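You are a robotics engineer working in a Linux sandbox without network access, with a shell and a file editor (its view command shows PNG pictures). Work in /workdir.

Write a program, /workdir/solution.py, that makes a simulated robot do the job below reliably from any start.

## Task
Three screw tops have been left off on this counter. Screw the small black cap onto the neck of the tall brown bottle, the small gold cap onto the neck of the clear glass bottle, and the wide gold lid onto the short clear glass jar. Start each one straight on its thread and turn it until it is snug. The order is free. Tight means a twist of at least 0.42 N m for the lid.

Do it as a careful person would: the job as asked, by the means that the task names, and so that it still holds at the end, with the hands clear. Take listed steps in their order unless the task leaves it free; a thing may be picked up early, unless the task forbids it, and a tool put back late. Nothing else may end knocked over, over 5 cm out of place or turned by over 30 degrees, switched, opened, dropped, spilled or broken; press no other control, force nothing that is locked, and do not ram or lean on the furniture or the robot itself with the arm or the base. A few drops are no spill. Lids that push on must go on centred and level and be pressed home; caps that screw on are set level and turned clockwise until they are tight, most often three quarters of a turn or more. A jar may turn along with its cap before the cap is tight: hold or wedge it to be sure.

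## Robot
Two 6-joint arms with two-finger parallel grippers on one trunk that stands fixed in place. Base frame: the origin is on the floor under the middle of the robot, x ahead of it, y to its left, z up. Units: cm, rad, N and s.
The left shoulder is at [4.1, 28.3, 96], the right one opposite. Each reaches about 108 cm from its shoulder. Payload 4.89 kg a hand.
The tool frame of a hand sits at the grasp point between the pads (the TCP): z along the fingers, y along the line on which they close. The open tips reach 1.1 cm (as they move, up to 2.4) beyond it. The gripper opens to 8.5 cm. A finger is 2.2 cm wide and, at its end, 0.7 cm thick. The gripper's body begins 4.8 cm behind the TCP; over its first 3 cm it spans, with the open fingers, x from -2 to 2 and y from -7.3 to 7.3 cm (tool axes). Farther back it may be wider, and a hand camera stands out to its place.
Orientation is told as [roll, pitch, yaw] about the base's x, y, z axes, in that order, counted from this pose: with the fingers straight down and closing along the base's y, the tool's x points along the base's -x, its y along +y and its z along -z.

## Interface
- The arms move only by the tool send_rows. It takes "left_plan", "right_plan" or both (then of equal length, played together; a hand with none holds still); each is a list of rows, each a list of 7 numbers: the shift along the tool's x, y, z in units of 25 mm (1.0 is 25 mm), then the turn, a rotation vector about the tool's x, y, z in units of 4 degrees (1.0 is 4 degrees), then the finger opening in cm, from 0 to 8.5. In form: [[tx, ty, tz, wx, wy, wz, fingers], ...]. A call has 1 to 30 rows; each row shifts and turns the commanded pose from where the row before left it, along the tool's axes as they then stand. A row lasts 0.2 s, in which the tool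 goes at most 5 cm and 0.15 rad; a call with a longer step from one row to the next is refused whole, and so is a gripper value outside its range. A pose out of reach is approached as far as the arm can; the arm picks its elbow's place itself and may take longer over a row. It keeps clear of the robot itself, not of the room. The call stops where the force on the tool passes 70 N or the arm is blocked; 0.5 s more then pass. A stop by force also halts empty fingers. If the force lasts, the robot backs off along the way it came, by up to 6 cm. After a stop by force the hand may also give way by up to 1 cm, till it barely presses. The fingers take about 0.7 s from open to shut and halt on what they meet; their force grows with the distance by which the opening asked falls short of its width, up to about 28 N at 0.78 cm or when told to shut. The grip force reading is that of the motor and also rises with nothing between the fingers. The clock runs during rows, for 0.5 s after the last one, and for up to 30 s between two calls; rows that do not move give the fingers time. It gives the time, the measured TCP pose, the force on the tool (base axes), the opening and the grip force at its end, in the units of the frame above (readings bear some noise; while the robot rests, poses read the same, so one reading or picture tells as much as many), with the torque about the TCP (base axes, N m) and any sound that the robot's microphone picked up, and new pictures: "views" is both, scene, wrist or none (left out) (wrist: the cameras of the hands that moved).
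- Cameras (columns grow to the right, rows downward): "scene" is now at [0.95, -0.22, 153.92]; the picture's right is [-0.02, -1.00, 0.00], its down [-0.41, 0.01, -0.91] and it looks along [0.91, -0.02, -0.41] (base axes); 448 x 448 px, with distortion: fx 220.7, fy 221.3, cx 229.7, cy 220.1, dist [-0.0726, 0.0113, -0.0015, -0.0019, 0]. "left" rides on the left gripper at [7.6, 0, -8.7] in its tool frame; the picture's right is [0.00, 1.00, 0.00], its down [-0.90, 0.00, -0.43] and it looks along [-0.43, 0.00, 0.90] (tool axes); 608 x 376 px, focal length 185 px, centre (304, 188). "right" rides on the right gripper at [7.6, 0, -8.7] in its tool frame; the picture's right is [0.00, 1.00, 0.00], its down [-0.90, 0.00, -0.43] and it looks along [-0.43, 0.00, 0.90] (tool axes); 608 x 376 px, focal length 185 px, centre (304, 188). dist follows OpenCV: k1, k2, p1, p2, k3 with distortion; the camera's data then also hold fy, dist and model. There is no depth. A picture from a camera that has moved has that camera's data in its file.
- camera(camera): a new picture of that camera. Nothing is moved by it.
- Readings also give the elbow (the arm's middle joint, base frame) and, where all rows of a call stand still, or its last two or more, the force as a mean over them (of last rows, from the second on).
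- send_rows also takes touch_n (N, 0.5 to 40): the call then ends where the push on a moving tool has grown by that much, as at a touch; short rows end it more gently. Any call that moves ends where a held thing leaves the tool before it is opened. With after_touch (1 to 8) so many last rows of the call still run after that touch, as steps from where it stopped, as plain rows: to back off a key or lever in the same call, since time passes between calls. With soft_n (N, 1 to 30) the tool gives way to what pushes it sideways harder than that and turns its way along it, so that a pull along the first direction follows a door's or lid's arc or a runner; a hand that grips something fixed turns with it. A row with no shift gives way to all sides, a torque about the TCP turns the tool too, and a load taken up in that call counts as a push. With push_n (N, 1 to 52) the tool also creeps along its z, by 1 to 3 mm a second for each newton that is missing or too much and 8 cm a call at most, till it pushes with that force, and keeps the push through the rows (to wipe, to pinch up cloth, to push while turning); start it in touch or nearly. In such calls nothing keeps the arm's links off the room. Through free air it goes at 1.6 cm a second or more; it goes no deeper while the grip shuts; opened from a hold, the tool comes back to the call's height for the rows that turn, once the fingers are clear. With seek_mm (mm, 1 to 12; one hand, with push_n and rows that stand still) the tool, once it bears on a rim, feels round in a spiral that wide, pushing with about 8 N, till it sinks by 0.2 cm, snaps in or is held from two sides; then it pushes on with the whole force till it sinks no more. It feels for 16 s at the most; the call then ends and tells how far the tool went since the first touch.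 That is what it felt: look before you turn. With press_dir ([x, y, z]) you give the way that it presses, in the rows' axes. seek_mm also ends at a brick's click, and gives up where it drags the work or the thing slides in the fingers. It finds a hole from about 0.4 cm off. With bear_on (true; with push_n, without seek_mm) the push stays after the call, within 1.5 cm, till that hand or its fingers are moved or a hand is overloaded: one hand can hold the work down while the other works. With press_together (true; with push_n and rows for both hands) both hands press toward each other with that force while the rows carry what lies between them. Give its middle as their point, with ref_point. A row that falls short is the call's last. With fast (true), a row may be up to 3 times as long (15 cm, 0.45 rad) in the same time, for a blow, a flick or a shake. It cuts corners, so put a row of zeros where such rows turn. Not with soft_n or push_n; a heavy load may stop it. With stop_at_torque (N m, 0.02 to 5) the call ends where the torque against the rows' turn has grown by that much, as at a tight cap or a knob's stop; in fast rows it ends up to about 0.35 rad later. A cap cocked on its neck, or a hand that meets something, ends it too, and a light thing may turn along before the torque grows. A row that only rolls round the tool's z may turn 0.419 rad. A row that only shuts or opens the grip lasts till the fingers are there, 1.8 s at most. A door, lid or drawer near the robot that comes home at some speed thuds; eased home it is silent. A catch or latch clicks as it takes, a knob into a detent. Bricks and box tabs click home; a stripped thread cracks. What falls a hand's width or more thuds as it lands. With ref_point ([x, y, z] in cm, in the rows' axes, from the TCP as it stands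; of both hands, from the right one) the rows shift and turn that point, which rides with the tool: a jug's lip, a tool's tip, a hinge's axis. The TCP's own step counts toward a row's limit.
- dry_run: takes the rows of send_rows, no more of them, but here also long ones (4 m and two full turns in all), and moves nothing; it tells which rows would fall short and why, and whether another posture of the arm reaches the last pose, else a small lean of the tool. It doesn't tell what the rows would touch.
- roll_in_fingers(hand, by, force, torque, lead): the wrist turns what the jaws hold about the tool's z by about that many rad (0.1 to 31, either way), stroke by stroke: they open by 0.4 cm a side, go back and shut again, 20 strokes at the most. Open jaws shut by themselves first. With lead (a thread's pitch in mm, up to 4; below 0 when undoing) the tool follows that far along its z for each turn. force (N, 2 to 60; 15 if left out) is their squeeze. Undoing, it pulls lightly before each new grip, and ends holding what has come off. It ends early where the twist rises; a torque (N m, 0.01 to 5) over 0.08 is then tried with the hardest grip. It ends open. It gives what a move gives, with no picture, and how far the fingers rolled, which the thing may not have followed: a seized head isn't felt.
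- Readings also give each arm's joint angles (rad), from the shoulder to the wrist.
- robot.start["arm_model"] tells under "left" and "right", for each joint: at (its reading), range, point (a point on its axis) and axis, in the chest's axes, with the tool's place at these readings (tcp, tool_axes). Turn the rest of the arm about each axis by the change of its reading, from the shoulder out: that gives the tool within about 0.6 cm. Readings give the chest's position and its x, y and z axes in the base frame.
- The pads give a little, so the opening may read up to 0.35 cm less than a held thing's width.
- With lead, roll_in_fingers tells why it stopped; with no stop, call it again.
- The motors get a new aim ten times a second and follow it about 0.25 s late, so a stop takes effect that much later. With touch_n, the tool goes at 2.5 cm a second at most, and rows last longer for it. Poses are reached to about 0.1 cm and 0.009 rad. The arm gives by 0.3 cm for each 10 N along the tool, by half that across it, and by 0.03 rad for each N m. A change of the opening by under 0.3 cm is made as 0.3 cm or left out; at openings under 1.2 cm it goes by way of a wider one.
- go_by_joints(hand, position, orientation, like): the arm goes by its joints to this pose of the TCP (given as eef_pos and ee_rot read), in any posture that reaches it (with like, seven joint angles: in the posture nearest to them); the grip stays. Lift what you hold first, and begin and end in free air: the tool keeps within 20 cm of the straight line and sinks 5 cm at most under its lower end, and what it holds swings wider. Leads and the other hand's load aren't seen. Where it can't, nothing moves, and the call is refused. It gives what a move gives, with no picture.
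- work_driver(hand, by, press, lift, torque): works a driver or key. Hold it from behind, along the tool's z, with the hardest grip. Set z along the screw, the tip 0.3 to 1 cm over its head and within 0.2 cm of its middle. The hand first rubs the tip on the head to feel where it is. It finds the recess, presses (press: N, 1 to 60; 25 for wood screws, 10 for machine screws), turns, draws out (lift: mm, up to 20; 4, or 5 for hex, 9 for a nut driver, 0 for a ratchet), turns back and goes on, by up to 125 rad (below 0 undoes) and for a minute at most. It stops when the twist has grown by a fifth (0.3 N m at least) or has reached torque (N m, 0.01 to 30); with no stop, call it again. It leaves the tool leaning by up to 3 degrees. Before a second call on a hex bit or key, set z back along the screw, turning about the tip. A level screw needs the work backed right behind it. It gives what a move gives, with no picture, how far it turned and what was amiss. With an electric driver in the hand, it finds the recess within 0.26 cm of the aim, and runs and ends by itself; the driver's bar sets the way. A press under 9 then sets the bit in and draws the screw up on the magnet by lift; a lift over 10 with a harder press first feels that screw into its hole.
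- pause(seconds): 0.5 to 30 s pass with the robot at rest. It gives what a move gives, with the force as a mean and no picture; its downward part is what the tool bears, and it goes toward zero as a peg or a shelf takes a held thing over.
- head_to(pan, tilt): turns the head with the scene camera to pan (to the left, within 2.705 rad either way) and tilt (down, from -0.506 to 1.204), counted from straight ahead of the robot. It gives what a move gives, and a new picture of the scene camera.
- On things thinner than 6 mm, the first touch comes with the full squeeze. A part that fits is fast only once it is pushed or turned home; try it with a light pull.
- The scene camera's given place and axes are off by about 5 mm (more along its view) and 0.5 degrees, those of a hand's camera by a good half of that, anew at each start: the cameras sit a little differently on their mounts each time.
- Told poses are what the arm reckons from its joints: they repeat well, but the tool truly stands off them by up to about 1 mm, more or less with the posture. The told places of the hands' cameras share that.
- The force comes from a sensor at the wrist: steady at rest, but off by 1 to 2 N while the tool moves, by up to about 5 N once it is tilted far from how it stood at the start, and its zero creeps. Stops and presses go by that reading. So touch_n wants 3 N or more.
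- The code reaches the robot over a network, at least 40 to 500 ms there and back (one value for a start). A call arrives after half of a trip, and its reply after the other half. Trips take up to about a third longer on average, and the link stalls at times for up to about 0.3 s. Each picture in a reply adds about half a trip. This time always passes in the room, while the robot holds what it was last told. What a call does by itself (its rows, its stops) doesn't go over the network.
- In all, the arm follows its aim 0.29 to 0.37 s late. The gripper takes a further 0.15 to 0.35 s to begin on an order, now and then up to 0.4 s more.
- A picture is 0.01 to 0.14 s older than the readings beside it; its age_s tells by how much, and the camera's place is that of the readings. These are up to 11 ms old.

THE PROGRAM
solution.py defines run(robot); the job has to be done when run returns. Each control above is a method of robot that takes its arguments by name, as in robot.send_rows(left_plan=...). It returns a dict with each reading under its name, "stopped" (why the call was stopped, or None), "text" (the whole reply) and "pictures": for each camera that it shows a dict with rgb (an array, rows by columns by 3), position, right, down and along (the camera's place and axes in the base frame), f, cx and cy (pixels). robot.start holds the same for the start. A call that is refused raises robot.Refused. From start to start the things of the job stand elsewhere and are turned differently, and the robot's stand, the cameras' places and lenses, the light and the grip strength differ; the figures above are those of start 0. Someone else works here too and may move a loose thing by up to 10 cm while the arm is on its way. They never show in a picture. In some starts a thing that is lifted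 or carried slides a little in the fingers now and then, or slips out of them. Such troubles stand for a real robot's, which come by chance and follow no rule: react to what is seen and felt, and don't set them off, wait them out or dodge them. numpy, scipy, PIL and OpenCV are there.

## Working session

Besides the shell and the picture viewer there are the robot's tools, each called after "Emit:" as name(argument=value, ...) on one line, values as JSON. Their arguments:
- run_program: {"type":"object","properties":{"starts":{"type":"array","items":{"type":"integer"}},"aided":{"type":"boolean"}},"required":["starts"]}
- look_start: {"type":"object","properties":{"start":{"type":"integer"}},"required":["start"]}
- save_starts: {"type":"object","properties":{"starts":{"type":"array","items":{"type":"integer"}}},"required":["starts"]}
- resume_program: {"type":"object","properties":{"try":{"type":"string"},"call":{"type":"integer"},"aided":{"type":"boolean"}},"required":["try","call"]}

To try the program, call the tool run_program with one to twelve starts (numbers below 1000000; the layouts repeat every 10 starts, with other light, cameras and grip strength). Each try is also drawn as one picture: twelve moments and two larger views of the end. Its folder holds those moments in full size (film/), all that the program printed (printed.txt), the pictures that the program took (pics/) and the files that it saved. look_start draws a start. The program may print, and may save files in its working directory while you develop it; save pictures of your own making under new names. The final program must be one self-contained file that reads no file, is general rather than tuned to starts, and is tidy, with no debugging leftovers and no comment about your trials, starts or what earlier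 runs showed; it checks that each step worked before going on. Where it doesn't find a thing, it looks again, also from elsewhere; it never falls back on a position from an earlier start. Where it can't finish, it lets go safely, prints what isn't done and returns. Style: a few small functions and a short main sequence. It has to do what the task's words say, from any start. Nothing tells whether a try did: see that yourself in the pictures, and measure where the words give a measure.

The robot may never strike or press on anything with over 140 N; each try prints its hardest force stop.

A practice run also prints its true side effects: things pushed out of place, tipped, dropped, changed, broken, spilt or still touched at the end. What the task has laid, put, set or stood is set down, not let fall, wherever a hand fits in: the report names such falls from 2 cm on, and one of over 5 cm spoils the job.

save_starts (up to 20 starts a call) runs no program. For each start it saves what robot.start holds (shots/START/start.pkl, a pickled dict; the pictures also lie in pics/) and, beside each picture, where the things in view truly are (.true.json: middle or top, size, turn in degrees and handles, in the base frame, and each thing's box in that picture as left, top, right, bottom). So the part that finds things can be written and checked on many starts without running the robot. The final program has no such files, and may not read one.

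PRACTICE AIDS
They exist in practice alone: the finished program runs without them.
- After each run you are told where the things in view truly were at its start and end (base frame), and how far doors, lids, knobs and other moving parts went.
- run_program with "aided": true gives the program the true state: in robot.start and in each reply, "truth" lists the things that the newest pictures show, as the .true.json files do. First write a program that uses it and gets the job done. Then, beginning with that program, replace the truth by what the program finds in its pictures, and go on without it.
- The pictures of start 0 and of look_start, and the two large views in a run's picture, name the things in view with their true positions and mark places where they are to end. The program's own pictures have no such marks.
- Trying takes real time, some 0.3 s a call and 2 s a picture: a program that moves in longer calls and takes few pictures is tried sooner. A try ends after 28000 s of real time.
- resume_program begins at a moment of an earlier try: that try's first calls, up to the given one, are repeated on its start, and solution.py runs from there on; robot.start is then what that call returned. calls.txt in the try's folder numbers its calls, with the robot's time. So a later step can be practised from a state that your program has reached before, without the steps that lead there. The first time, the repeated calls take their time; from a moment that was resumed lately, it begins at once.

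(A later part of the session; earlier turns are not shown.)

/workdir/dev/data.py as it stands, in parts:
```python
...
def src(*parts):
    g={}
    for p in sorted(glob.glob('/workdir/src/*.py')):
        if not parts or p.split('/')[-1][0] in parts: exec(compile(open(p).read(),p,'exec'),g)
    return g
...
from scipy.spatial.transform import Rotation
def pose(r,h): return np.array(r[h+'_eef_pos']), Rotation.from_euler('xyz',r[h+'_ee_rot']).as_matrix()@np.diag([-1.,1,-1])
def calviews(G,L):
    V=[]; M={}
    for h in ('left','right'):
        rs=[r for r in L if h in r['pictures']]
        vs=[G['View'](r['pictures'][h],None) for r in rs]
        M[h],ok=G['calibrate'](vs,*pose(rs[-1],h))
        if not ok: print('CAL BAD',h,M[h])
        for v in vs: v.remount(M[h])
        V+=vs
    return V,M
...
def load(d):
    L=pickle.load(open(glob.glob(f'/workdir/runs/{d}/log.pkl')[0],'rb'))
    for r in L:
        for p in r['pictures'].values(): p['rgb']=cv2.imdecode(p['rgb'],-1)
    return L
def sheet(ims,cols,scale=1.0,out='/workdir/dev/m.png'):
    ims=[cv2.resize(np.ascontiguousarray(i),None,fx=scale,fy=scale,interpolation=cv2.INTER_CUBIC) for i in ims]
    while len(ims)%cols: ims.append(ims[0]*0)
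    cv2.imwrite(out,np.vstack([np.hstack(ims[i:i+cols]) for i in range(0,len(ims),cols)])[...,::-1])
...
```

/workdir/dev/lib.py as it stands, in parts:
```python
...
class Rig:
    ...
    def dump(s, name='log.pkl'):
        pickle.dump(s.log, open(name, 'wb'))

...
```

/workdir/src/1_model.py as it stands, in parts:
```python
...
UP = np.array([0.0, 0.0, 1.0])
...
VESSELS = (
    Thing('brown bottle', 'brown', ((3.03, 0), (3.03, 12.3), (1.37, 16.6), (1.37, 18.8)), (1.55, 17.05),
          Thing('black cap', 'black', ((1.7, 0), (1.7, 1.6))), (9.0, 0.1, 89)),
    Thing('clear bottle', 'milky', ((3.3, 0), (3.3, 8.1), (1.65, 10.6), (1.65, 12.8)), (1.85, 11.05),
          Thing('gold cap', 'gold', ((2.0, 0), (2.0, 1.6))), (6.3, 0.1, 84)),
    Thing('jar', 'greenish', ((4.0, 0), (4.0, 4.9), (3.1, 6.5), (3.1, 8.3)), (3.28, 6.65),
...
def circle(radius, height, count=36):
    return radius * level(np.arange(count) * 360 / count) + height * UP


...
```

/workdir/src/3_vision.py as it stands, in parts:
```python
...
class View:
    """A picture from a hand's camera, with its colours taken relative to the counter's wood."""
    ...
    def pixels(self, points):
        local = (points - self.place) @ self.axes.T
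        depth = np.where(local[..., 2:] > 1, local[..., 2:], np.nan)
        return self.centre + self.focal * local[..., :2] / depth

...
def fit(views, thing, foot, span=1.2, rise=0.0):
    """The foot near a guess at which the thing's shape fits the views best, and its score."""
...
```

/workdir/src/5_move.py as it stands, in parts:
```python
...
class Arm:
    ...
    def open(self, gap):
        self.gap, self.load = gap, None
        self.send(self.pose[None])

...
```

View /workdir/dev/m.png

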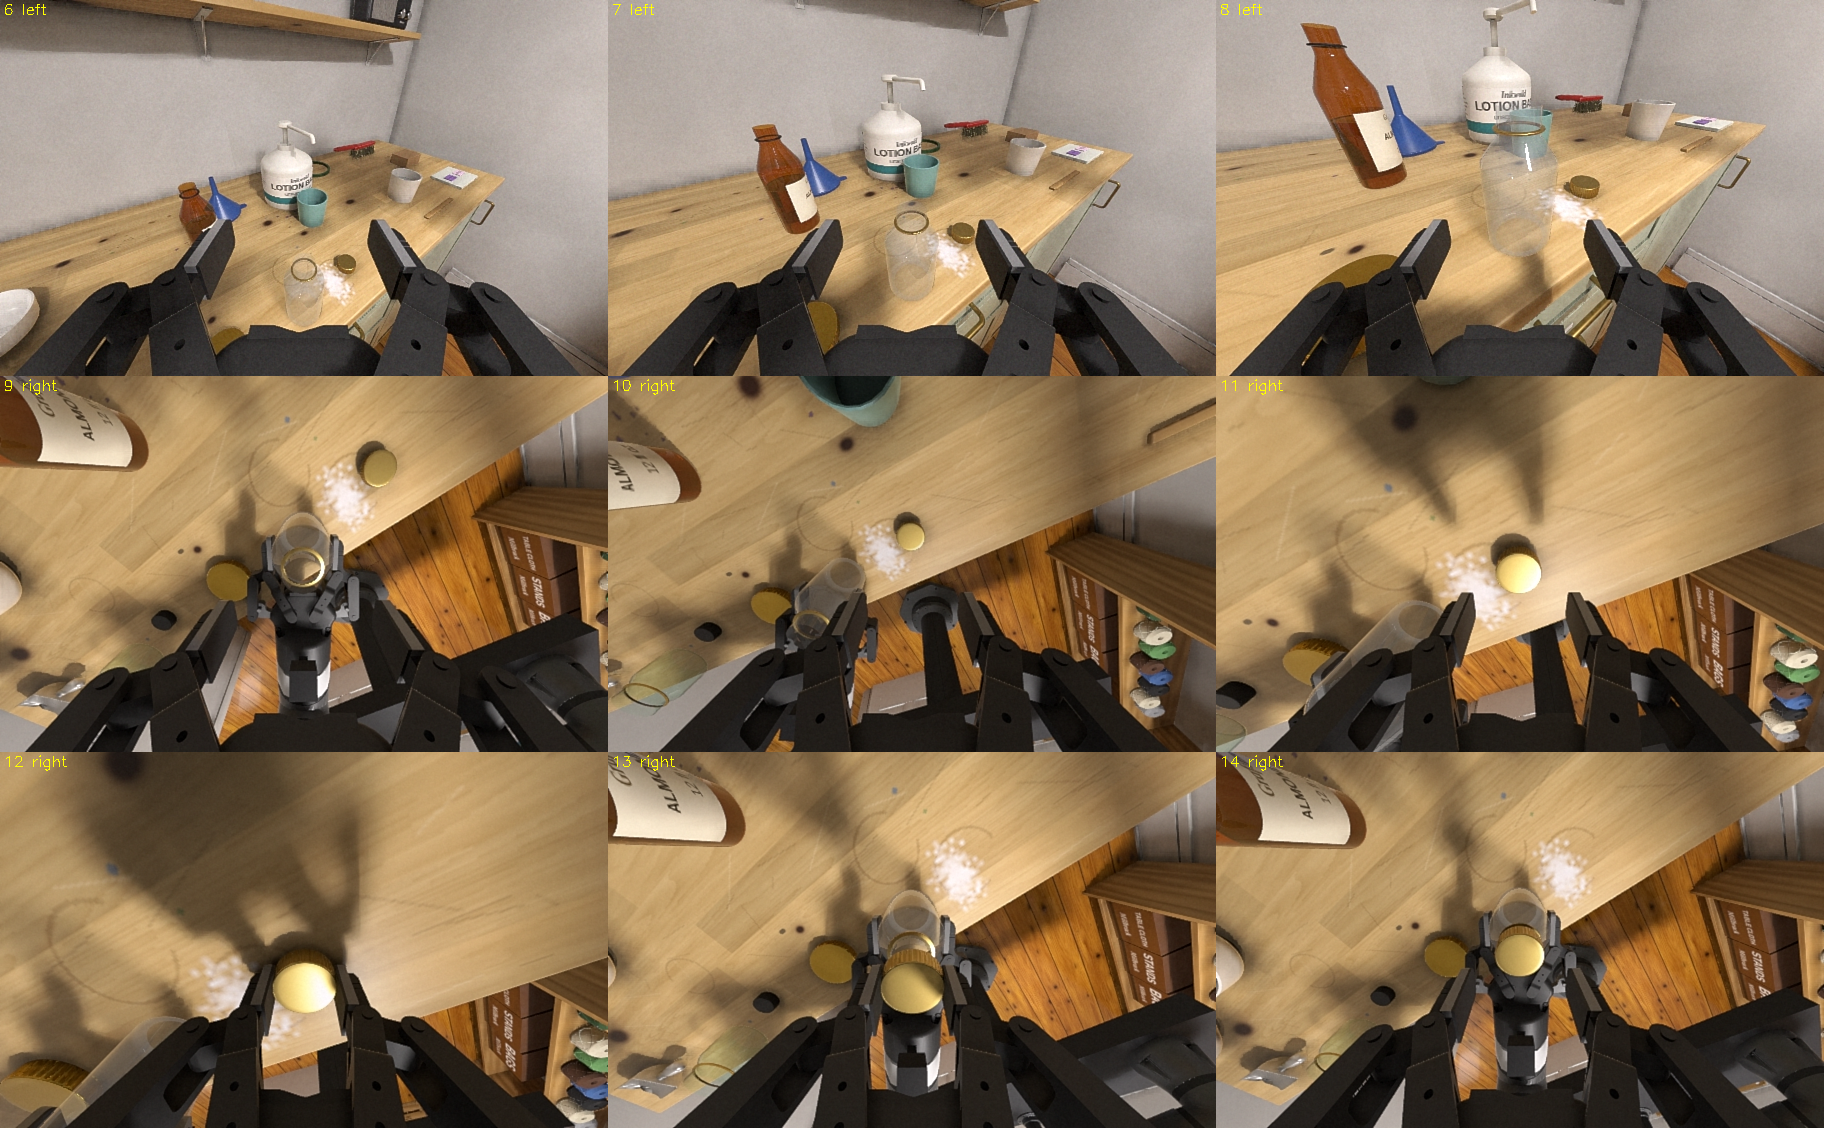

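```bash
cd /workdir/dev && cat > asks.py <<'EOF'
from data import *
def asks(runs=('011_start30',)+tuple(f'012_start3{i}' for i in range(1,10))):
    for run in runs:
        L=load(run); n=0
        for k,r in enumerate(L):
            if 'ask' not in r: n=0; continue
            h=list(r['pictures'])[0]; name,foot,capped=r['ask']; p=r['ctx'][h][1]
            side=p[4]>55
            kind=('side%d'%(0 if p[2]>114 else 2 if p[2]<98 else 1)) if side else 'neck' if r['from'][-2]=='do_job' else 'top%d'%(p[2]<97)
            yield dict(id=f'{run[-2:]}:{k}',name=name,capped=capped,kind=kind,pic=r['pictures'][h],mount=r['ctx'][h][2],true=r['true'],hand=h,pose=pose(r,h),gap=r[h+'_finger_gap'],foot=foot,seen=r['seen'])
if __name__=='__main__':
    A=list(asks()); pickle.dump(A,open('asks.pkl','wb'))
    from collections import Counter
    print(sorted(Counter((a['name'],a['kind'],a['capped']) for a in A).items()))
EOF
python asks.py && python - <<'EOF'
from data import *
G=src('1','2','3'); globals().update(G)
T={t.name:t for v in VESSELS for t in (v,v.top)}
A=pickle.load(open('asks.pkl','rb'))
from collections import defaultdict
R=defaultdict(list)
for a in A:
    v=View(a['pic'],a['mount']); t=T[a['name']]; true=np.r_[a['true'][t.name][:2],88]
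    if a['capped']:
        true=a['true'][t.top.name][:3]; t=t.top
    f,s=fit([v],t,true+[.3,-.2,0])
    d=true-v.place; d[2]=0; d/=np.linalg.norm(d)
    R[a['name'],a['kind'],a['capped']].append(((f-true)@d,np.cross(d,f-true)[2],s))
for k,x in sorted(R.items()):
    x=np.array(x); print(k,len(x),'depth',np.percentile(x[:,0],[0,50,100]),'lat',np.percentile(x[:,1],[0,50,100]),'score',np.percentile(x[:,2],[0,50,100]))
EOF
```

```text
[(('black cap', 'top0', False), 12), (('black cap', 'top1', False), 12), (('brown bottle', 'neck', False), 10), (('brown bottle', 'neck', True), 20), (('brown bottle', 'side0', False), 10), (('brown bottle', 'side0', True), 3), (('brown bottle', 'side1', False), 10), (('brown bottle', 'side1', True), 3), (('brown bottle', 'side2', False), 10), (('brown bottle', 'side2', True), 3), (('clear bottle', 'neck', False), 10), (('clear bottle', 'neck', True), 20), (('clear bottle', 'side0', False), 11), (('clear bottle', 'side0', True), 7), (('clear bottle', 'side1', False), 11), (('clear bottle', 'side1', True), 7), (('clear bottle', 'side2', False), 11), (('clear bottle', 'side2', True), 7), (('gold cap', 'top0', False), 12), (('gold cap', 'top1', False), 12), (('gold lid', 'top0', False), 22), (('gold lid', 'top1', False), 22), (('jar', 'neck', False), 15), (('jar', 'neck', True), 16), (('jar', 'side0', False), 15), (('jar', 'side0', True), 1), (('jar', 'side1', False), 15), (('jar', 'side1', True), 1), (('jar', 'side2', False), 15), (('jar', 'side2', True), 1)]
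('black cap', 'top0', False) 12 depth [-0.25 -0.09  0.21] lat [-0.08  0.06  0.36] score [0.59 0.67 0.8 ]
('black cap', 'top1', False) 12 depth [-0.13  0.    0.21] lat [-0.13  0.07  0.33] score [0.49 0.59 0.84]
('brown bottle', 'neck', False) 10 depth [-0.75 -0.52  0.41] lat [-0.54  0.15  0.64] score [-0.13  0.02  0.31]
('brown bottle', 'neck', True) 20 depth [-0.21  0.44  0.96] lat [-0.21  0.08  0.3 ] score [0.43 0.51 0.6 ]
('brown bottle', 'side0', False) 10 depth [-0.46 -0.1   0.13] lat [-0.32 -0.01  0.24] score [0.82 0.92 0.99]
('brown bottle', 'side0', True) 3 depth [-0.56 -0.49 -0.42] lat [0.04 0.24 0.25] score [0.74 0.8  0.88]
('brown bottle', 'side1', False) 10 depth [-0.54 -0.09  0.26] lat [-0.28  0.04  0.2 ] score [0.92 0.98 0.99]
('brown bottle', 'side1', True) 3 depth [-0.82 -0.61 -0.48] lat [0.08 0.2  0.25] score [0.7  0.73 0.75]
('brown bottle', 'side2', False) 10 depth [-1.88  0.09  1.5 ] lat [-2.6  -0.24  0.11] score [-0.34  0.87  1.  ]
('brown bottle', 'side2', True) 3 depth [-0.67 -0.67  2.09] lat [-0.12  0.05  0.17] score [0.22 0.27 0.3 ]
('clear bottle', 'neck', False) 10 depth [0.34 0.62 0.99] lat [-0.69  0.03  0.71] score [-0.03  0.    0.16]
('clear bottle', 'neck', True) 20 depth [-0.18  0.12  0.21] lat [-0.2   0.04  0.24] score [0.57 0.7  0.77]
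('clear bottle', 'side0', False) 11 depth [-0.38  0.12  0.4 ] lat [-0.33 -0.    0.13] score [0.55 0.89 0.94]
('clear bottle', 'side0', True) 7 depth [-0.77 -0.3  -0.1 ] lat [-0.06  0.    0.28] score [0.38 0.5  0.54]
('clear bottle', 'side1', False) 11 depth [-0.39 -0.01  0.5 ] lat [-0.31  0.03  0.16] score [0.63 0.84 0.93]
('clear bottle', 'side1', True) 7 depth [-0.88 -0.41 -0.21] lat [-0.08  0.01  0.21] score [0.56 0.62 0.7 ]
('clear bottle', 'side2', False) 11 depth [-0.61  0.36  1.39] lat [-0.26 -0.07  0.18] score [0.46 0.67 0.79]
('clear bottle', 'side2', True) 7 depth [-1.41 -0.36  0.09] lat [-1.03 -0.04  0.17] score [0.29 0.37 0.5 ]
('gold cap', 'top0', False) 12 depth [-0.98  0.04  0.56] lat [-0.89 -0.14  1.08] score [0.35 0.41 0.51]
('gold cap', 'top1', False) 12 depth [-0.17  0.16  0.75] lat [-0.18  0.02  0.19] score [0.33 0.4  0.54]
('gold lid', 'top0', False) 22 depth [-0.95  0.06  0.57] lat [-0.39  0.1   0.52] score [0.34 0.42 0.59]
('gold lid', 'top1', False) 22 depth [-0.14  0.03  0.93] lat [-0.17  0.09  0.5 ] score [0.29 0.41 0.59]
('jar', 'neck', False) 15 depth [0.02 0.24 0.5 ] lat [-0.28 -0.    0.55] score [0.08 0.32 0.56]
('jar', 'neck', True) 16 depth [-0.22  0.03  0.18] lat [-0.26  0.08  0.28] score [0.53 0.68 0.75]
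('jar', 'side0', False) 15 depth [-0.32 -0.05  0.51] lat [-0.31  0.02  0.12] score [0.92 0.95 0.99]
('jar', 'side0', True) 1 depth [-0.35 -0.35 -0.35] lat [0.05 0.05 0.05] score [0.72 0.72 0.72]
('jar', 'side1', False) 15 depth [-0.36 -0.11  0.43] lat [-0.29  0.06  0.16] score [0.93 0.97 1.  ]
('jar', 'side1', True) 1 depth [-0.4 -0.4 -0.4] lat [-0. -0. -0.] score [0.8 0.8 0.8]
('jar', 'side2', False) 15 depth [-0.48 -0.03  0.79] lat [-0.35  0.05  0.11] score [0.58 0.73 0.99]
('jar', 'side2', True) 1 depth [-0.51 -0.51 -0.51] lat [-0.08 -0.08 -0.08] score [0.6 0.6 0.6]
```

```bash
cd /workdir/dev && python - <<'EOF'
from data import *
G=src('1','2','3'); globals().update(G)
T={t.name:t for v in VESSELS for t in (v,v.top)}
A=pickle.load(open('asks.pkl','rb'))
from collections import defaultdict
R=defaultdict(list); M={}
for a in A:
    if a['capped'] or a['kind'] not in('side0','side1','side2'): continue
    v=View(a['pic'],a['mount']); t=T[a['name']]; true=np.r_[a['true'][t.name][:2],88]
    f,s=fit([v],t,true+[.3,-.2,0])
    d=true-v.place; d[2]=0; d/=np.linalg.norm(d)
    R[a['id'][:2],a['hand']].append((round((f-true)@d,2),round(np.cross(d,f-true)[2],2)))
    M[a['id'][:2],a['hand']]=a['mount']
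for k,x in sorted(R.items()): print(k,M[k],'lat',np.array(x)[:,1],'\n       depth',np.array(x)[:,0])
EOF
```

```text
('30', 'left') [ 0.02 -0.2   0.24 -0.11 -0.11 -0.07] lat [0.12 0.15 0.12 0.09 0.16 0.09] 
       depth [0.19 0.19 0.67 0.21 0.25 0.27]
('30', 'right') [ 0.14  0.12  0.06 -0.1  -0.07 -0.1 ] lat [-0.32 -0.28 -0.28] 
       depth [-0.05 -0.04  1.5 ]
('31', 'left') [ 0.1   0.25  0.11 -0.05 -0.12 -0.09] lat [-0.33 -0.31 -0.23] 
       depth [-0.07 -0.04 -0.03]
('31', 'right') [ 0.04 -0.05 -0.19  0.04 -0.02  0.07] lat [ 0.06  0.08 -2.57  0.06  0.1   0.1   0.04  0.08  0.05  0.06  0.1   0.1   0.05  0.11  0.11  0.02  0.07  0.08  0.09  0.12  0.09] 
       depth [-0.2  -0.33  0.8  -0.1  -0.19 -0.24 -0.14 -0.21 -0.25 -0.19 -0.24 -0.26 -0.11 -0.21 -0.24 -0.16 -0.2  -0.26 -0.16 -0.22 -0.22]
('32', 'left') [ 0.15 -0.09  0.56 -0.18  0.29  0.21] lat [-0.08 -0.12 -0.07] 
       depth [-0.06 -0.17 -0.43]
('32', 'right') [-0.17 -0.15 -0.46  0.01  0.2   0.2 ] lat [-0.01  0.07 -1.24] 
       depth [-0.14 -0.34 -1.88]
('33', 'left') [ 0.13 -0.    0.55 -0.07 -0.02  0.03] lat [0.05 0.03 0.03] 
       depth [ 0.12 -0.01  0.36]
('33', 'right') [-0.12 -0.25  0.63 -0.11 -0.04 -0.12] lat [-0.08  0.02  0.01 -0.01  0.07  0.11] 
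       depth [ 0.17  0.2   0.19  0.13  0.26 -1.42]
('34', 'left') [-0.17  0.38 -0.35 -0.03  0.06  0.02] lat [ 0.09  0.09 -0.07  0.05  0.03 -0.09  0.12  0.06  0.05] 
       depth [-0.12 -0.14 -0.12 -0.18 -0.18  0.05 -0.05 -0.11 -0.03]
('34', 'right') [-0.24 -0.29  0.08  0.02  0.1   0.15] lat [0.24 0.2  0.06] 
       depth [-0.02 -0.1   0.19]
('35', 'left') [-0.23 -0.05  0.1  -0.13 -0.2  -0.24] lat [-0.31 -0.29 -0.35] 
       depth [0.19 0.2  0.6 ]
('35', 'right') [ 0.25 -0.09 -0.07  0.03 -0.07 -0.01] lat [-0.01  0.03 -2.6  -0.    0.03 -0.03] 
       depth [-0.41 -0.47  0.71 -0.38 -0.39 -0.61]
('36', 'left') [ 0.08 -0.09 -0.01 -0.1  -0.03  0.29] lat [-0.18 -0.18 -0.23 -0.28 -0.24 -0.19] 
       depth [0.4  0.5  1.39 0.51 0.43 0.79]
('36', 'right') [-0.13 -0.1  -0.12 -0.07  0.07  0.07] lat [-0.07 -0.08 -0.03] 
       depth [ 0.09  0.08 -0.43]
('37', 'left') [ 0.16 -0.23 -0.06 -0.26 -0.01  0.12] lat [-0.16 -0.19 -0.26 -0.15 -0.15 -0.19] 
       depth [0.12 0.23 0.99 0.19 0.18 0.45]
('37', 'right') [-0.19 -0.06 -0.3   0.16 -0.11 -0.04] lat [-0.01  0.02 -0.08] 
       depth [-0.16 -0.07 -0.41]
('38', 'left') [-0.08 -0.2   0.37 -0.13 -0.   -0.03] lat [-0.27 -0.17 -0.18] 
       depth [0.16 0.13 0.59]
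('38', 'right') [-0.1   0.26 -0.53  0.28 -0.04 -0.06] lat [ 0.01  0.06  0.06  0.02  0.04 -2.58] 
       depth [-0.32 -0.36 -0.48 -0.46 -0.54  0.79]
('39', 'left') [-0.14 -0.08 -0.13 -0.17 -0.09 -0.1 ] lat [0.13 0.16 0.18] 
       depth [0.28 0.32 0.8 ]
('39', 'right') [ 0.18 -0.07 -0.21 -0.17 -0.13 -0.24] lat [-0.3  -0.28 -0.23 -0.27 -0.23 -0.1  -0.25 -0.19 -0.19] 
       depth [ 0.16  0.09  0.12  0.2   0.1   0.21  0.13  0.02 -0.01]
```

```bash
cd /workdir/dev && cat > crop.py <<'EOF'
from data import *
G=src('1','2','3'); globals().update(G)
T={t.name:t for v in VESSELS for t in (v,v.top)}
A=pickle.load(open('asks.pkl','rb'))
def crop(a,centre,curves=(),half=50,z=3):
    v=View(a['pic'],a['mount']); c=np.round(v.pixels(centre)).astype(int)
    im=cv2.getRectSubPix(a['pic']['rgb'],(2*half+1,2*half+1),(float(c[0]),float(c[1])))
    im=cv2.resize(im,None,fx=z,fy=z,interpolation=cv2.INTER_CUBIC)
    for pts,col in curves:
        for p in v.pixels(pts):
            if np.isfinite(p).all(): cv2.circle(im,tuple(np.round((p-c+half+.5)*z-.5).astype(int).tolist()),1,col,-1)
    cv2.putText(im,a['id']+' '+a['kind'],(3,14),0,.5,(255,255,0)); return im
if __name__=='__main__':
    ims=[]
    for a in A:
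        if a['kind']=='neck' and not a['capped']:
            t=T[a['name']]; true=np.r_[a['true'][t.name][:2],88]
            ims.append((t.name,crop(a,true+t.ring[1]*UP,[(true+circle(*t.ring,12),(0,255,0))],40,3)))
    sheet([i for n,i in sorted(ims,key=lambda x:x[0])],7)
EOF
python crop.py
```

```text
(no output)
```

View /workdir/dev/m.png

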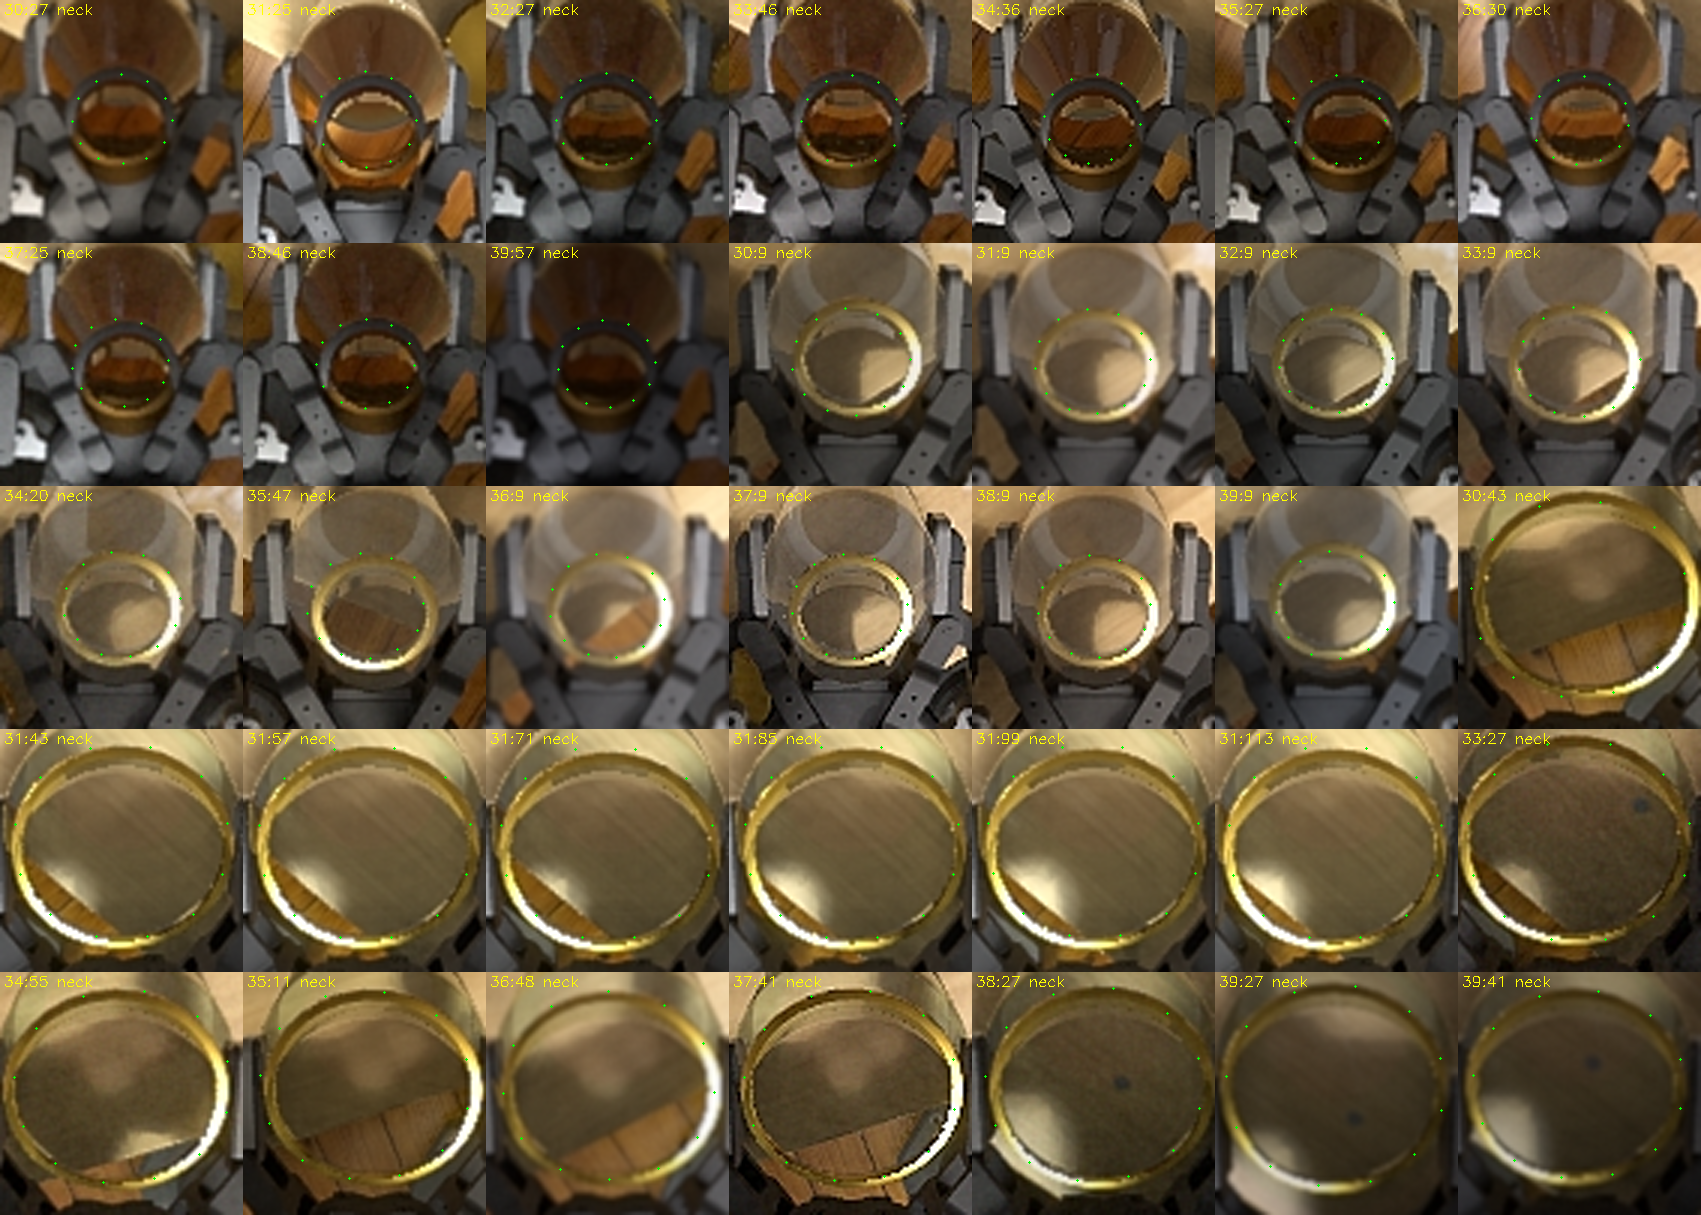

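```bash
cd /workdir/dev && python - <<'EOF'
from data import *
G=src('1','2','3'); globals().update(G)
T={t.name:t for v in VESSELS for t in (v,v.top)}
for run in ('011_start30',)+tuple(f'012_start3{i}' for i in range(1,10)):
    L=load(run)
    for k,r in enumerate(L):
        h=list(r['pictures'])[0]; o='left' if h=='right' else 'right'
        ld=r['ctx'][h][0]
        if ld and r['from'][-2]=='set_on':
            tcp,ax=pose(r,h); c=r['true'][ld][:3]
            hl=r['ctx'][o][0]; tcp2,ax2=pose(r,o); c2=r['true'][hl][:3]+T[hl].grip[0]*UP
            print(run[-2:],k,h,ld,'cap in hand',(c-tcp)@ax, '| holder',o,hl,(c2-tcp2)@ax2)
EOF
```

```text
Traceback (most recent call last):
  File "<stdin>", line 10, in <module>
TypeError: pose() missing 2 required positional arguments: 'lean' and 'roll'
```

```bash
cd /workdir/dev && sed -i 's/def pose(r,h)/def tpose(r,h)/; s/\*pose(rs/*tpose(rs/' data.py && sed -i 's/pose=pose(r,h)/pose=tpose(r,h)/' asks.py && python - <<'EOF'
from data import *
G=src('1','2','3'); globals().update(G)
T={t.name:t for v in VESSELS for t in (v,v.top)}
for run in ('011_start30',)+tuple(f'012_start3{i}' for i in range(1,10)):
    L=load(run)
    for k,r in enumerate(L):
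        h=list(r['pictures'])[0]; o='left' if h=='right' else 'right'
        ld=r['ctx'][h][0]
        if ld and r['from'][-2]=='set_on':
            tcp,ax=tpose(r,h); c=r['true'][ld][:3]
            hl=r['ctx'][o][0]; tcp2,ax2=tpose(r,o); c2=r['true'][hl][:3]+T[hl].grip[0]*UP
            print(run[-2:],k,h,ld,'cap in hand',(c-tcp)@ax, '| holder',o,hl,(c2-tcp2)@ax2)
EOF
```

```text
30 13 right gold cap cap in hand [ 0.03 -0.1   2.44] | holder left clear bottle [0.05 0.01 0.15]
30 31 left black cap cap in hand [ 0.17 -0.04  2.63] | holder right brown bottle [ 0.02 -0.11  0.4 ]
30 47 right gold lid cap in hand [ 0.17 -0.11  2.08] | holder left jar [ 0.11 -0.01  0.54]
31 13 right gold cap cap in hand [ 0.04 -0.03  2.57] | holder left clear bottle [0.01 0.01 0.15]
31 29 left black cap cap in hand [0.02 0.15 2.85] | holder right brown bottle [0.04 0.04 1.48]
32 13 right gold cap cap in hand [-0.11  0.03  2.56] | holder left clear bottle [-0.02  0.1   0.15]
32 31 left black cap cap in hand [ 0.12 -0.01  2.65] | holder right brown bottle [ 0.04 -0.03  0.06]
33 13 right gold cap cap in hand [-0.01  0.1   2.56] | holder left clear bottle [ 0.07 -0.01  0.25]
33 31 left gold lid cap in hand [0.16 0.04 1.93] | holder right jar [0.11 0.01 0.55]
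33 50 left black cap cap in hand [-0.19 -0.06  2.75] | holder right brown bottle [-0.02 -0.02  0.17]
34 24 right gold cap cap in hand [-0.   -0.01  2.64] | holder left clear bottle [-0.03 -0.09  0.15]
34 40 left black cap cap in hand [0.16 0.01 2.6 ] | holder right brown bottle [-0.01 -0.01  0.2 ]
34 59 right gold lid cap in hand [ 0.1  -0.02  2.1 ] | holder left jar [ 0.15 -0.05  0.52]
35 15 right gold lid cap in hand [-0.11 -0.09  2.31] | holder left jar [0.14 0.01 0.42]
35 31 left black cap cap in hand [-0.07 -0.    2.64] | holder right brown bottle [-0.02  0.01  0.22]
35 51 left gold cap cap in hand [-0.1  -0.07  2.36] | holder right clear bottle [-0.01  0.    0.24]
36 13 right gold cap cap in hand [-0.16  0.01  2.62] | holder left clear bottle [ 0.04 -0.11  0.24]
36 34 left black cap cap in hand [-0.    0.02  2.64] | holder right brown bottle [0.02 0.12 0.29]
36 52 right gold lid cap in hand [-0.07  0.07  2.06] | holder left jar [ 0.15 -0.07  0.52]
37 13 right gold cap cap in hand [0.   0.01 2.55] | holder left clear bottle [ 0.15 -0.11  0.24]
37 29 left black cap cap in hand [ 0.04 -0.08  2.93] | holder right brown bottle [0.05 0.03 0.05]
37 45 right gold lid cap in hand [-0.    0.03  1.78] | holder left jar [ 0.13 -0.07  0.51]
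38 13 right gold cap cap in hand [-0.02  0.09  2.67] | holder left clear bottle [0.03 0.08 0.18]
38 31 left gold lid cap in hand [0.03 0.03 2.23] | holder right jar [0.07 0.05 0.32]
38 50 left black cap cap in hand [-0.29  0.01  2.77] | holder right brown bottle [-0.01  0.07  0.3 ]
39 13 right gold cap cap in hand [ 0.13 -0.03  2.13] | holder left clear bottle [0.02 0.06 0.51]
39 45 left gold lid cap in hand [-0.08 -0.04  2.15] | holder right jar [ 0.1  -0.15  0.55]
39 61 left black cap cap in hand [ 0.2  -0.04  2.63] | holder right brown bottle [-0.04 -0.12  0.2 ]
```

```bash
cd /workdir/dev && python - <<'EOF'
from crop import *
ims=[]
edges = np.array([[(x0, y0 * side, z0), (x1, y1 * side, z1)] for side in (1, -1) for x0, y0, z0, x1, y1, z1 in (
        (-1.06, 4.26, -2.2, -1.06, 4.26, 0.7), (-0.8, 4.26, 1.11, 0.8, 4.26, 1.11), (1.0, 0.85, -4.79, 1.0, 1.3, -4.79))])
for a in A:
    if a['kind']=='side2' and a['id'] in('31:8','35:8','30:26','33:8'):
        tcp,ax=a['pose']; t=T[a['name']]; true=np.r_[a['true'][t.name][:2],88]
        lines = tcp + np.linspace(edges[:, 0], edges[:, 1], 8, axis=1) @ ax.T
        print(a['id'],a['hand'],a['gap'],{k:v for k,v in a['pic'].items() if k!='rgb'}, (np.array(a['pic']['position'])-tcp)@ax)
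        ims.append(crop(a,tcp,[(lines.reshape(-1,3),(0,255,0)),(true+circle(*t.ring,12),(0,255,0)),(true+circle(t.radius,0,24),(255,0,0))],135,3))
sheet(ims,2)
EOF
```

```text
30:26 right 8.51 {'position': array([ 80.01,   5.53, 104.76]), 'right': array([ 0.26, -0.97, -0.  ]), 'down': array([-0.43, -0.11, -0.89]), 'along': array([ 0.86,  0.23, -0.45]), 'f': 185.2, 'cx': 304.0, 'cy': 188.0, 'age_s': 0.082} [ 7.59  0.04 -8.62]
31:8 left 8.52 {'position': array([ 70.87,  -9.65, 102.78]), 'right': array([-0.58, -0.82, -0.  ]), 'down': array([-0.43,  0.31, -0.85]), 'along': array([ 0.69, -0.49, -0.53]), 'f': 185.2, 'cx': 304.0, 'cy': 188.0, 'age_s': 0.045} [ 7.62  0.15 -8.69]
33:8 left 8.51 {'position': array([ 68.28,  -2.14, 102.88]), 'right': array([-0.57, -0.82,  0.  ]), 'down': array([-0.43,  0.3 , -0.85]), 'along': array([ 0.7 , -0.48, -0.53]), 'f': 185.2, 'cx': 304.0, 'cy': 188.0, 'age_s': 0.024} [ 7.64 -0.01 -8.74]
```

View /workdir/dev/m.png

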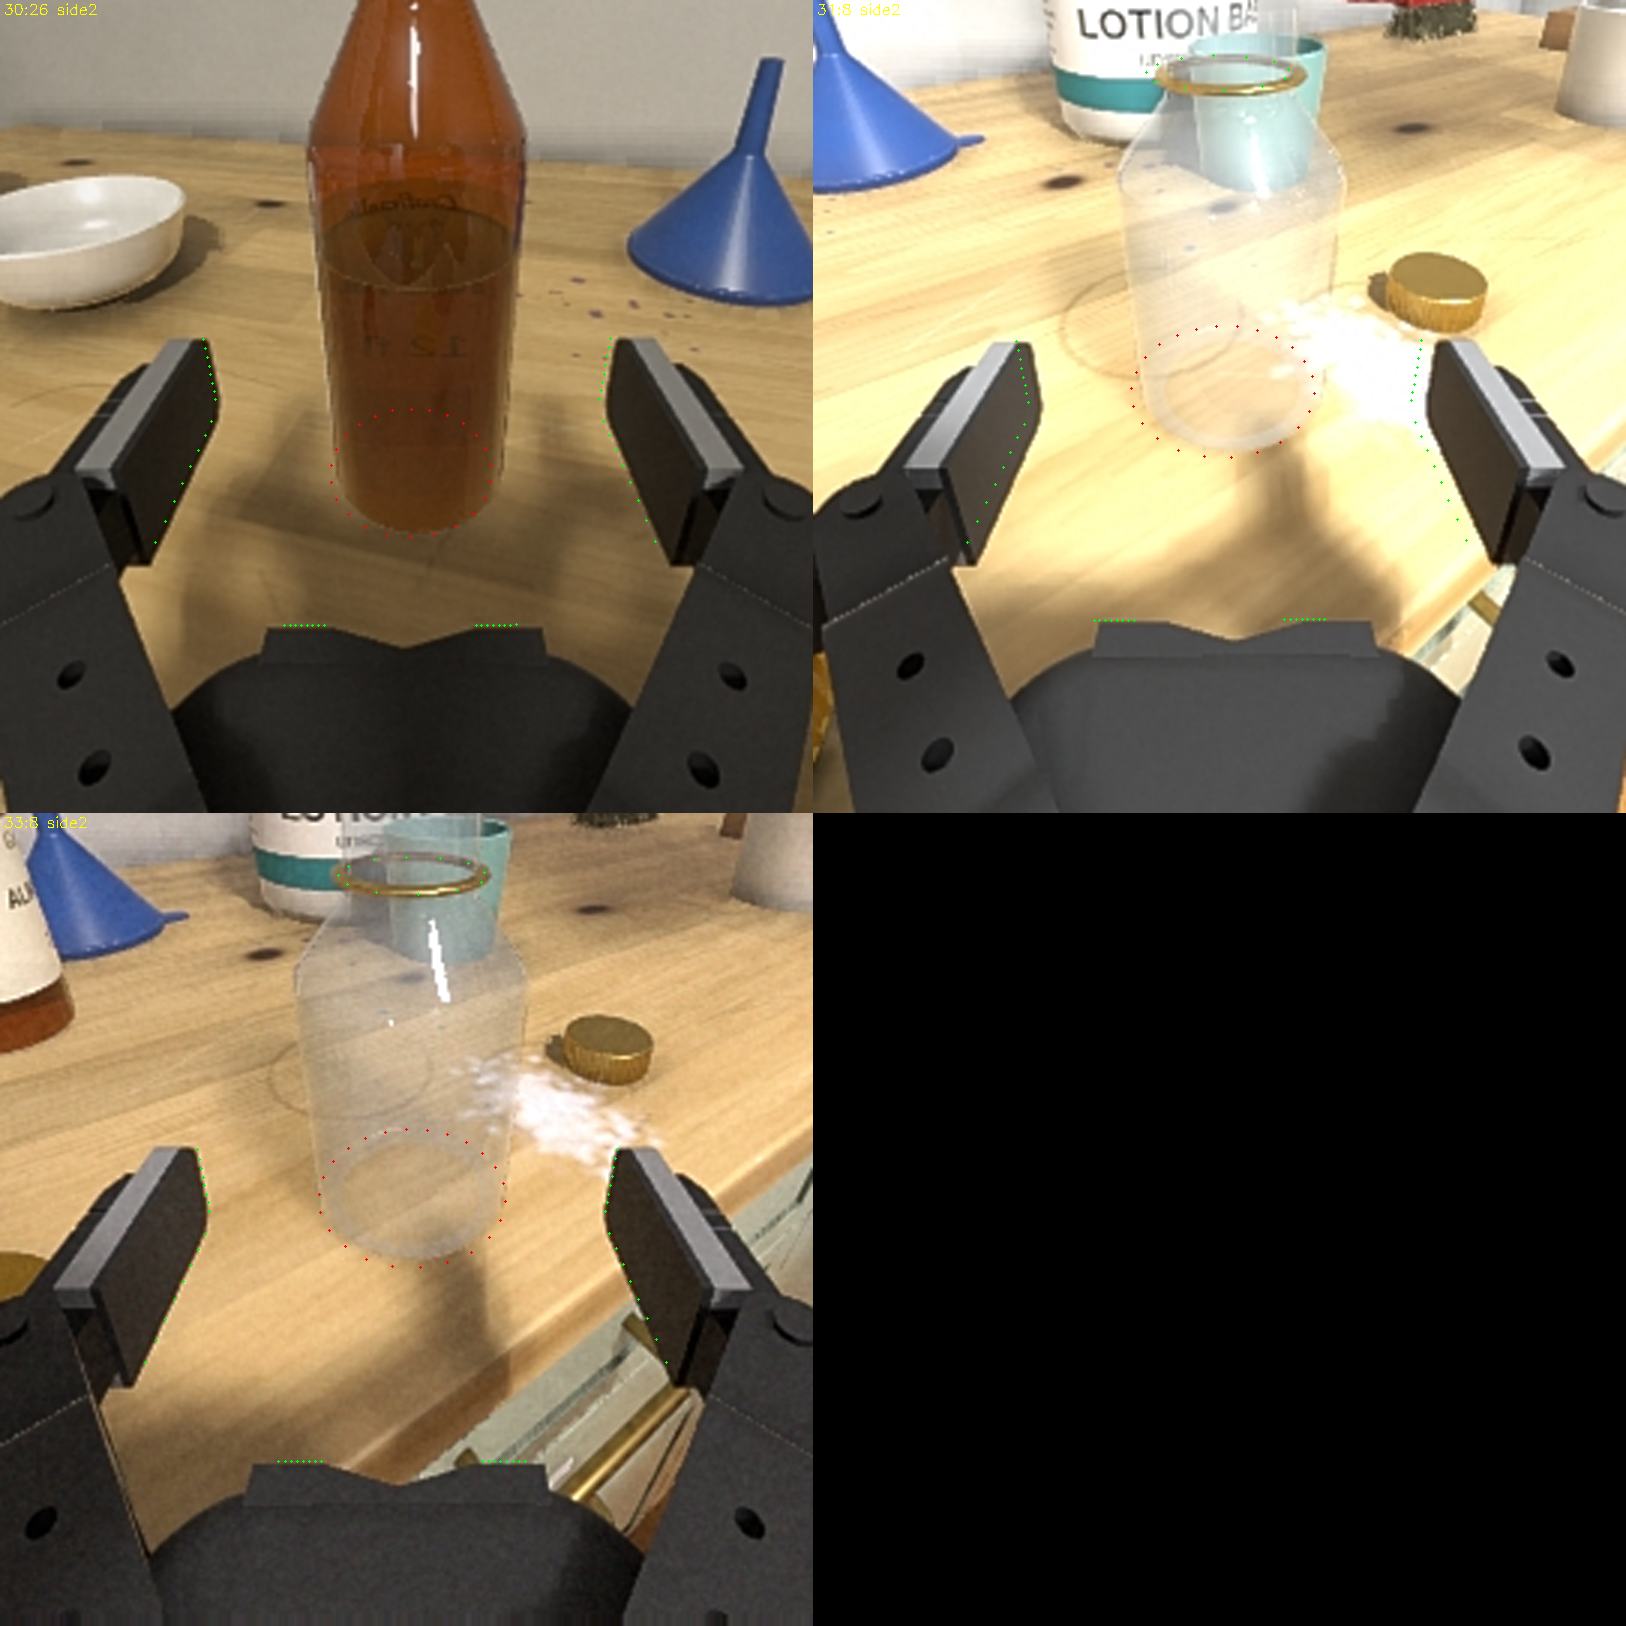

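```bash
cd /workdir/dev && python - <<'EOF'
from data import *
np.set_printoptions(precision=3)
L=load('012_start31')
for k,r in enumerate(L[:46]):
    h=list(r['pictures'])[0]; p=r['pictures'][h]; tcp,ax=tpose(r,h)
    R=np.array([p['right'],p['down'],p['along']])@ax
    N=np.array([[0,1,0],[-.9,0,-.43],[-.43,0,.9]]); N/=np.linalg.norm(N,axis=1)[:,None]
    if h=='left': print(k,h,(p['position']-tcp)@ax,Rotation.from_matrix(R@N.T).as_rotvec(degrees=True),r[h+'_eef_pos'],r['ctx'][h][1][:3],r[h+'_ee_rot'],p['age_s'],p['position'])
EOF
```

```text
0 left [ 7.685 -0.093 -8.734] [-0.128  0.052 -0.033] [70.93, 37.97, 118.03] [ 71.  38. 118.] [0.007, -0.437, -0.006] 0.047 [ 60.27  37.88 122.69]
1 left [ 7.712 -0.114 -8.707] [-0.043  0.068 -0.011] [70.88, 12.97, 117.94] [ 71.  13. 118.] [0.002, -0.443, -0.002] 0.041 [ 60.18  12.86 122.5 ]
2 left [ 7.692 -0.13  -8.717] [-0.028  0.027 -0.059] [79.92, 25.94, 122.05] [ 80.  26. 122.] [0.003, -0.354, -0.265] 0.027 [ 70.    28.47 127.56]
6 left [ 7.642  0.138 -8.677] [ 0.028 -0.078 -0.041] [74.98, -12.36, 115.84] [ 74.99  -12.322 116.   ] [-0.009, 1.458, 2.519] 0.047 [ 68.55  -8.01 124.41]
7 left [ 7.662  0.152 -8.682] [ 0.014 -0.095 -0.041] [76.15, -13.18, 105.0] [ 76.219 -13.182 105.15 ] [-0.009, 1.458, 2.519] 0.043 [ 69.71  -8.84 113.59]
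8 left [ 7.62   0.149 -8.691] [ 0.036 -0.067 -0.043] [77.32, -14.0, 94.23] [ 77.448 -14.042  94.3  ] [-0.009, 1.458, 2.519] 0.045 [ 70.87  -9.65 102.78]
16 left [ 7.709 -0.089 -8.744] [-0.036  0.062 -0.068] [70.96, 37.95, 118.07] [ 71.  38. 118.] [0.007, -0.436, 0.0] 0.033 [ 60.28  37.8  122.74]
17 left [ 7.722 -0.069 -8.729] [-0.077  0.051 -0.083] [70.99, 12.98, 117.96] [ 71.  13. 118.] [0.007, -0.437, 0.0] 0.017 [ 60.3   12.85 122.6 ]
18 left [ 7.689 -0.106 -8.694] [-0.058  0.089 -0.013] [79.97, 25.95, 122.01] [ 80.  26. 122.] [0.009, -0.347, -0.265] 0.046 [ 70.09  28.44 127.57]
25 left [ 7.47   0.043 -8.698] [ 0.002  0.045 -0.136] [77.18, 4.75, 112.41] [ 77.3     4.8   112.393] [-0.005, 0.007, -2.621] 0.042 [ 83.65   8.36 121.16]
26 left [ 7.496  0.077 -8.683] [-0.04   0.054 -0.019] [81.85, 12.93, 112.42] [ 82.     13.    112.393] [0.042, 0.08, -2.824] 0.026 [ 88.2   15.32 121.67]
27 left [ 7.496  0.034 -8.688] [-0.034 -0.014 -0.091] [81.96, 12.98, 95.76] [82.    13.    95.693] [-0.004, 0.003, -2.825] 0.049 [ 89.08  15.24 104.47]
28 left [ 7.502  0.047 -8.688] [-0.056 -0.033 -0.081] [81.97, 12.97, 90.78] [82.    13.    90.693] [-0.004, 0.003, -2.825] 0.038 [89.1  15.22 99.49]
29 left [ 7.489  0.064 -8.695] [-0.057  0.011 -0.021] [78.2, 5.42, 110.85] [ 78.4     5.4   110.793] [0.002, 0.002, -2.625] 0.045 [ 84.72   9.07 119.56]
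30 left [ 7.477  0.02  -8.685] [-0.088  0.039 -0.05 ] [78.44, 5.32, 112.38] [ 78.4     5.4   112.393] [0.005, -0.002, -2.613] 0.026 [ 84.9    9.12 121.05]
31 left [ 7.507  0.042 -8.67 ] [-0.     0.045 -0.058] [78.39, 5.42, 112.36] [ 78.4     5.4   112.393] [0.005, 0.004, -2.602] 0.022 [ 84.8    9.26 121.06]
32 left [ 7.719 -0.085 -8.735] [-0.108  0.085 -0.067] [70.48, 37.82, 117.93] [ 71.  38. 118.] [-0.003, -0.433, 0.016] 0.025 [ 59.81  37.59 122.62]
33 left [ 7.715 -0.105 -8.744] [-0.098 -0.02  -0.059] [70.86, 12.83, 117.93] [ 71.  13. 118.] [-0.004, -0.433, 0.015] 0.019 [ 60.19  12.6  122.63]
34 left [ 7.677 -0.139 -8.668] [-0.033 -0.029 -0.044] [79.67, 25.94, 121.94] [ 80.  26. 122.] [-0.002, -0.349, -0.251] 0.028 [ 69.78  28.35 127.46]
38 left [ 7.796 -0.044 -8.701] [-0.038  0.06  -0.088] [80.97, -2.05, 111.96] [ 81.  -2. 112.] [-0.227, -0.125, 0.695] 0.045 [ 72.99  -6.21 119.41]
39 left [ 7.775 -0.013 -8.684] [-0.02   0.025 -0.087] [81.02, -2.08, 95.06] [81.    -2.    95.065] [-0.002, 0.002, 0.681] 0.022 [ 74.99  -6.96 103.76]
43 left [ 7.496  0.01  -8.68 ] [-0.068  0.039  0.011] [79.48, 26.43, 101.33] [ 79.4    26.5   101.265] [-0.007, 0.0, -2.36] 0.04 [ 84.85  31.66 110.01]
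44 left [ 7.641  0.119 -8.7  ] [-0.012  0.003 -0.115] [82.52, 11.4, 112.01] [ 82.5  11.5 112. ] [-0.042, 0.07, 2.395] 0.047 [ 87.34   6.28 121.21]
45 left [ 7.624  0.13  -8.679] [-0.041  0.005 -0.09 ] [82.35, 11.44, 95.03] [82.4   11.5   95.065] [0.0, -0.009, 2.396] 0.03 [ 87.92   6.12 103.64]
```

```bash
cd /workdir/dev && python - <<'EOF'
from data import *
G=src('1','2','3'); globals().update(G)
T={t.name:t for v in VESSELS for t in (v,v.top)}
E=[]
for run in ('011_start30',)+tuple(f'012_start3{i}' for i in range(1,10)):
    L=load(run); B={'left':[],'right':[]}
    for k,r in enumerate(L):
        h=list(r['pictures'])[0]; o='left' if h=='right' else 'right'
        ld=r['ctx'][h][0]; tcp,ax=tpose(r,h); p=r['pictures'][h]
        B[h].append((p['position']-tcp,ax))
        if ld:
            c=r['true'][ld][:3]; t2=p['position']-ax@[7.6,0,-8.7]
            E.append((((c-tcp)@ax)[1],((c-t2)@ax)[1],((c-tcp)@ax)[2]-(2.05 if ld=='gold lid' else 2.65),((c-t2)@ax)[2]-(2.05 if ld=='gold lid' else 2.65),tcp[2],t2[2],r['from'][-2]=='do_job'))
    for h in B:
        Am=np.vstack([np.c_[np.eye(3),ax] for d,ax in B[h]]); b=np.concatenate([d for d,ax in B[h]])
        x=np.linalg.lstsq(Am,b,rcond=None)[0]; print(run[-2:],h,x,np.std(Am@x-b).round(3))
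E=np.array(E); print(E[:,:2].std(0)); g=E[E[:,-1]>0]; print(g[:,2:4].std(0))
EOF
```

```text
30 left [ 0.08  0.06  0.01  7.63 -0.   -8.67] 0.018
30 right [ 0.05 -0.03 -0.03  7.64  0.   -8.65] 0.015
31 left [-0.1  -0.1   0.02  7.63 -0.   -8.66] 0.014
31 right [-0.08  0.03 -0.08  7.63 -0.   -8.68] 0.015
32 left [-0.1  -0.06 -0.    7.63 -0.01 -8.69] 0.012
32 right [-0.06  0.05 -0.06  7.63  0.   -8.66] 0.014
33 left [-0.06  0.06  0.01  7.64 -0.01 -8.67] 0.015
33 right [ 0.01  0.06 -0.05  7.63  0.   -8.66] 0.015
34 left [-0.1   0.02  0.    7.65  0.   -8.67] 0.015
34 right [-0.02  0.06 -0.06  7.63 -0.   -8.67] 0.018
35 left [-0.01 -0.11  0.01  7.63 -0.   -8.67] 0.017
35 right [-0.06 -0.03 -0.05  7.63  0.   -8.67] 0.014
36 left [ 0.08 -0.06 -0.    7.64 -0.   -8.68] 0.017
36 right [-0.01 -0.06 -0.06  7.63 -0.01 -8.67] 0.014
37 left [ 0.01 -0.08  0.02  7.63  0.   -8.66] 0.017
37 right [-0.04 -0.04 -0.06  7.63  0.   -8.68] 0.015
38 left [ 0.   -0.13  0.01  7.63 -0.01 -8.68] 0.018
38 right [-0.06 -0.03 -0.08  7.64 -0.   -8.68] 0.015
39 left [-0.01  0.1   0.01  7.63 -0.   -8.68] 0.015
39 right [ 0.05  0.04 -0.06  7.63  0.   -8.67] 0.015
[0.06 0.09]
[0.12 0.15]
```

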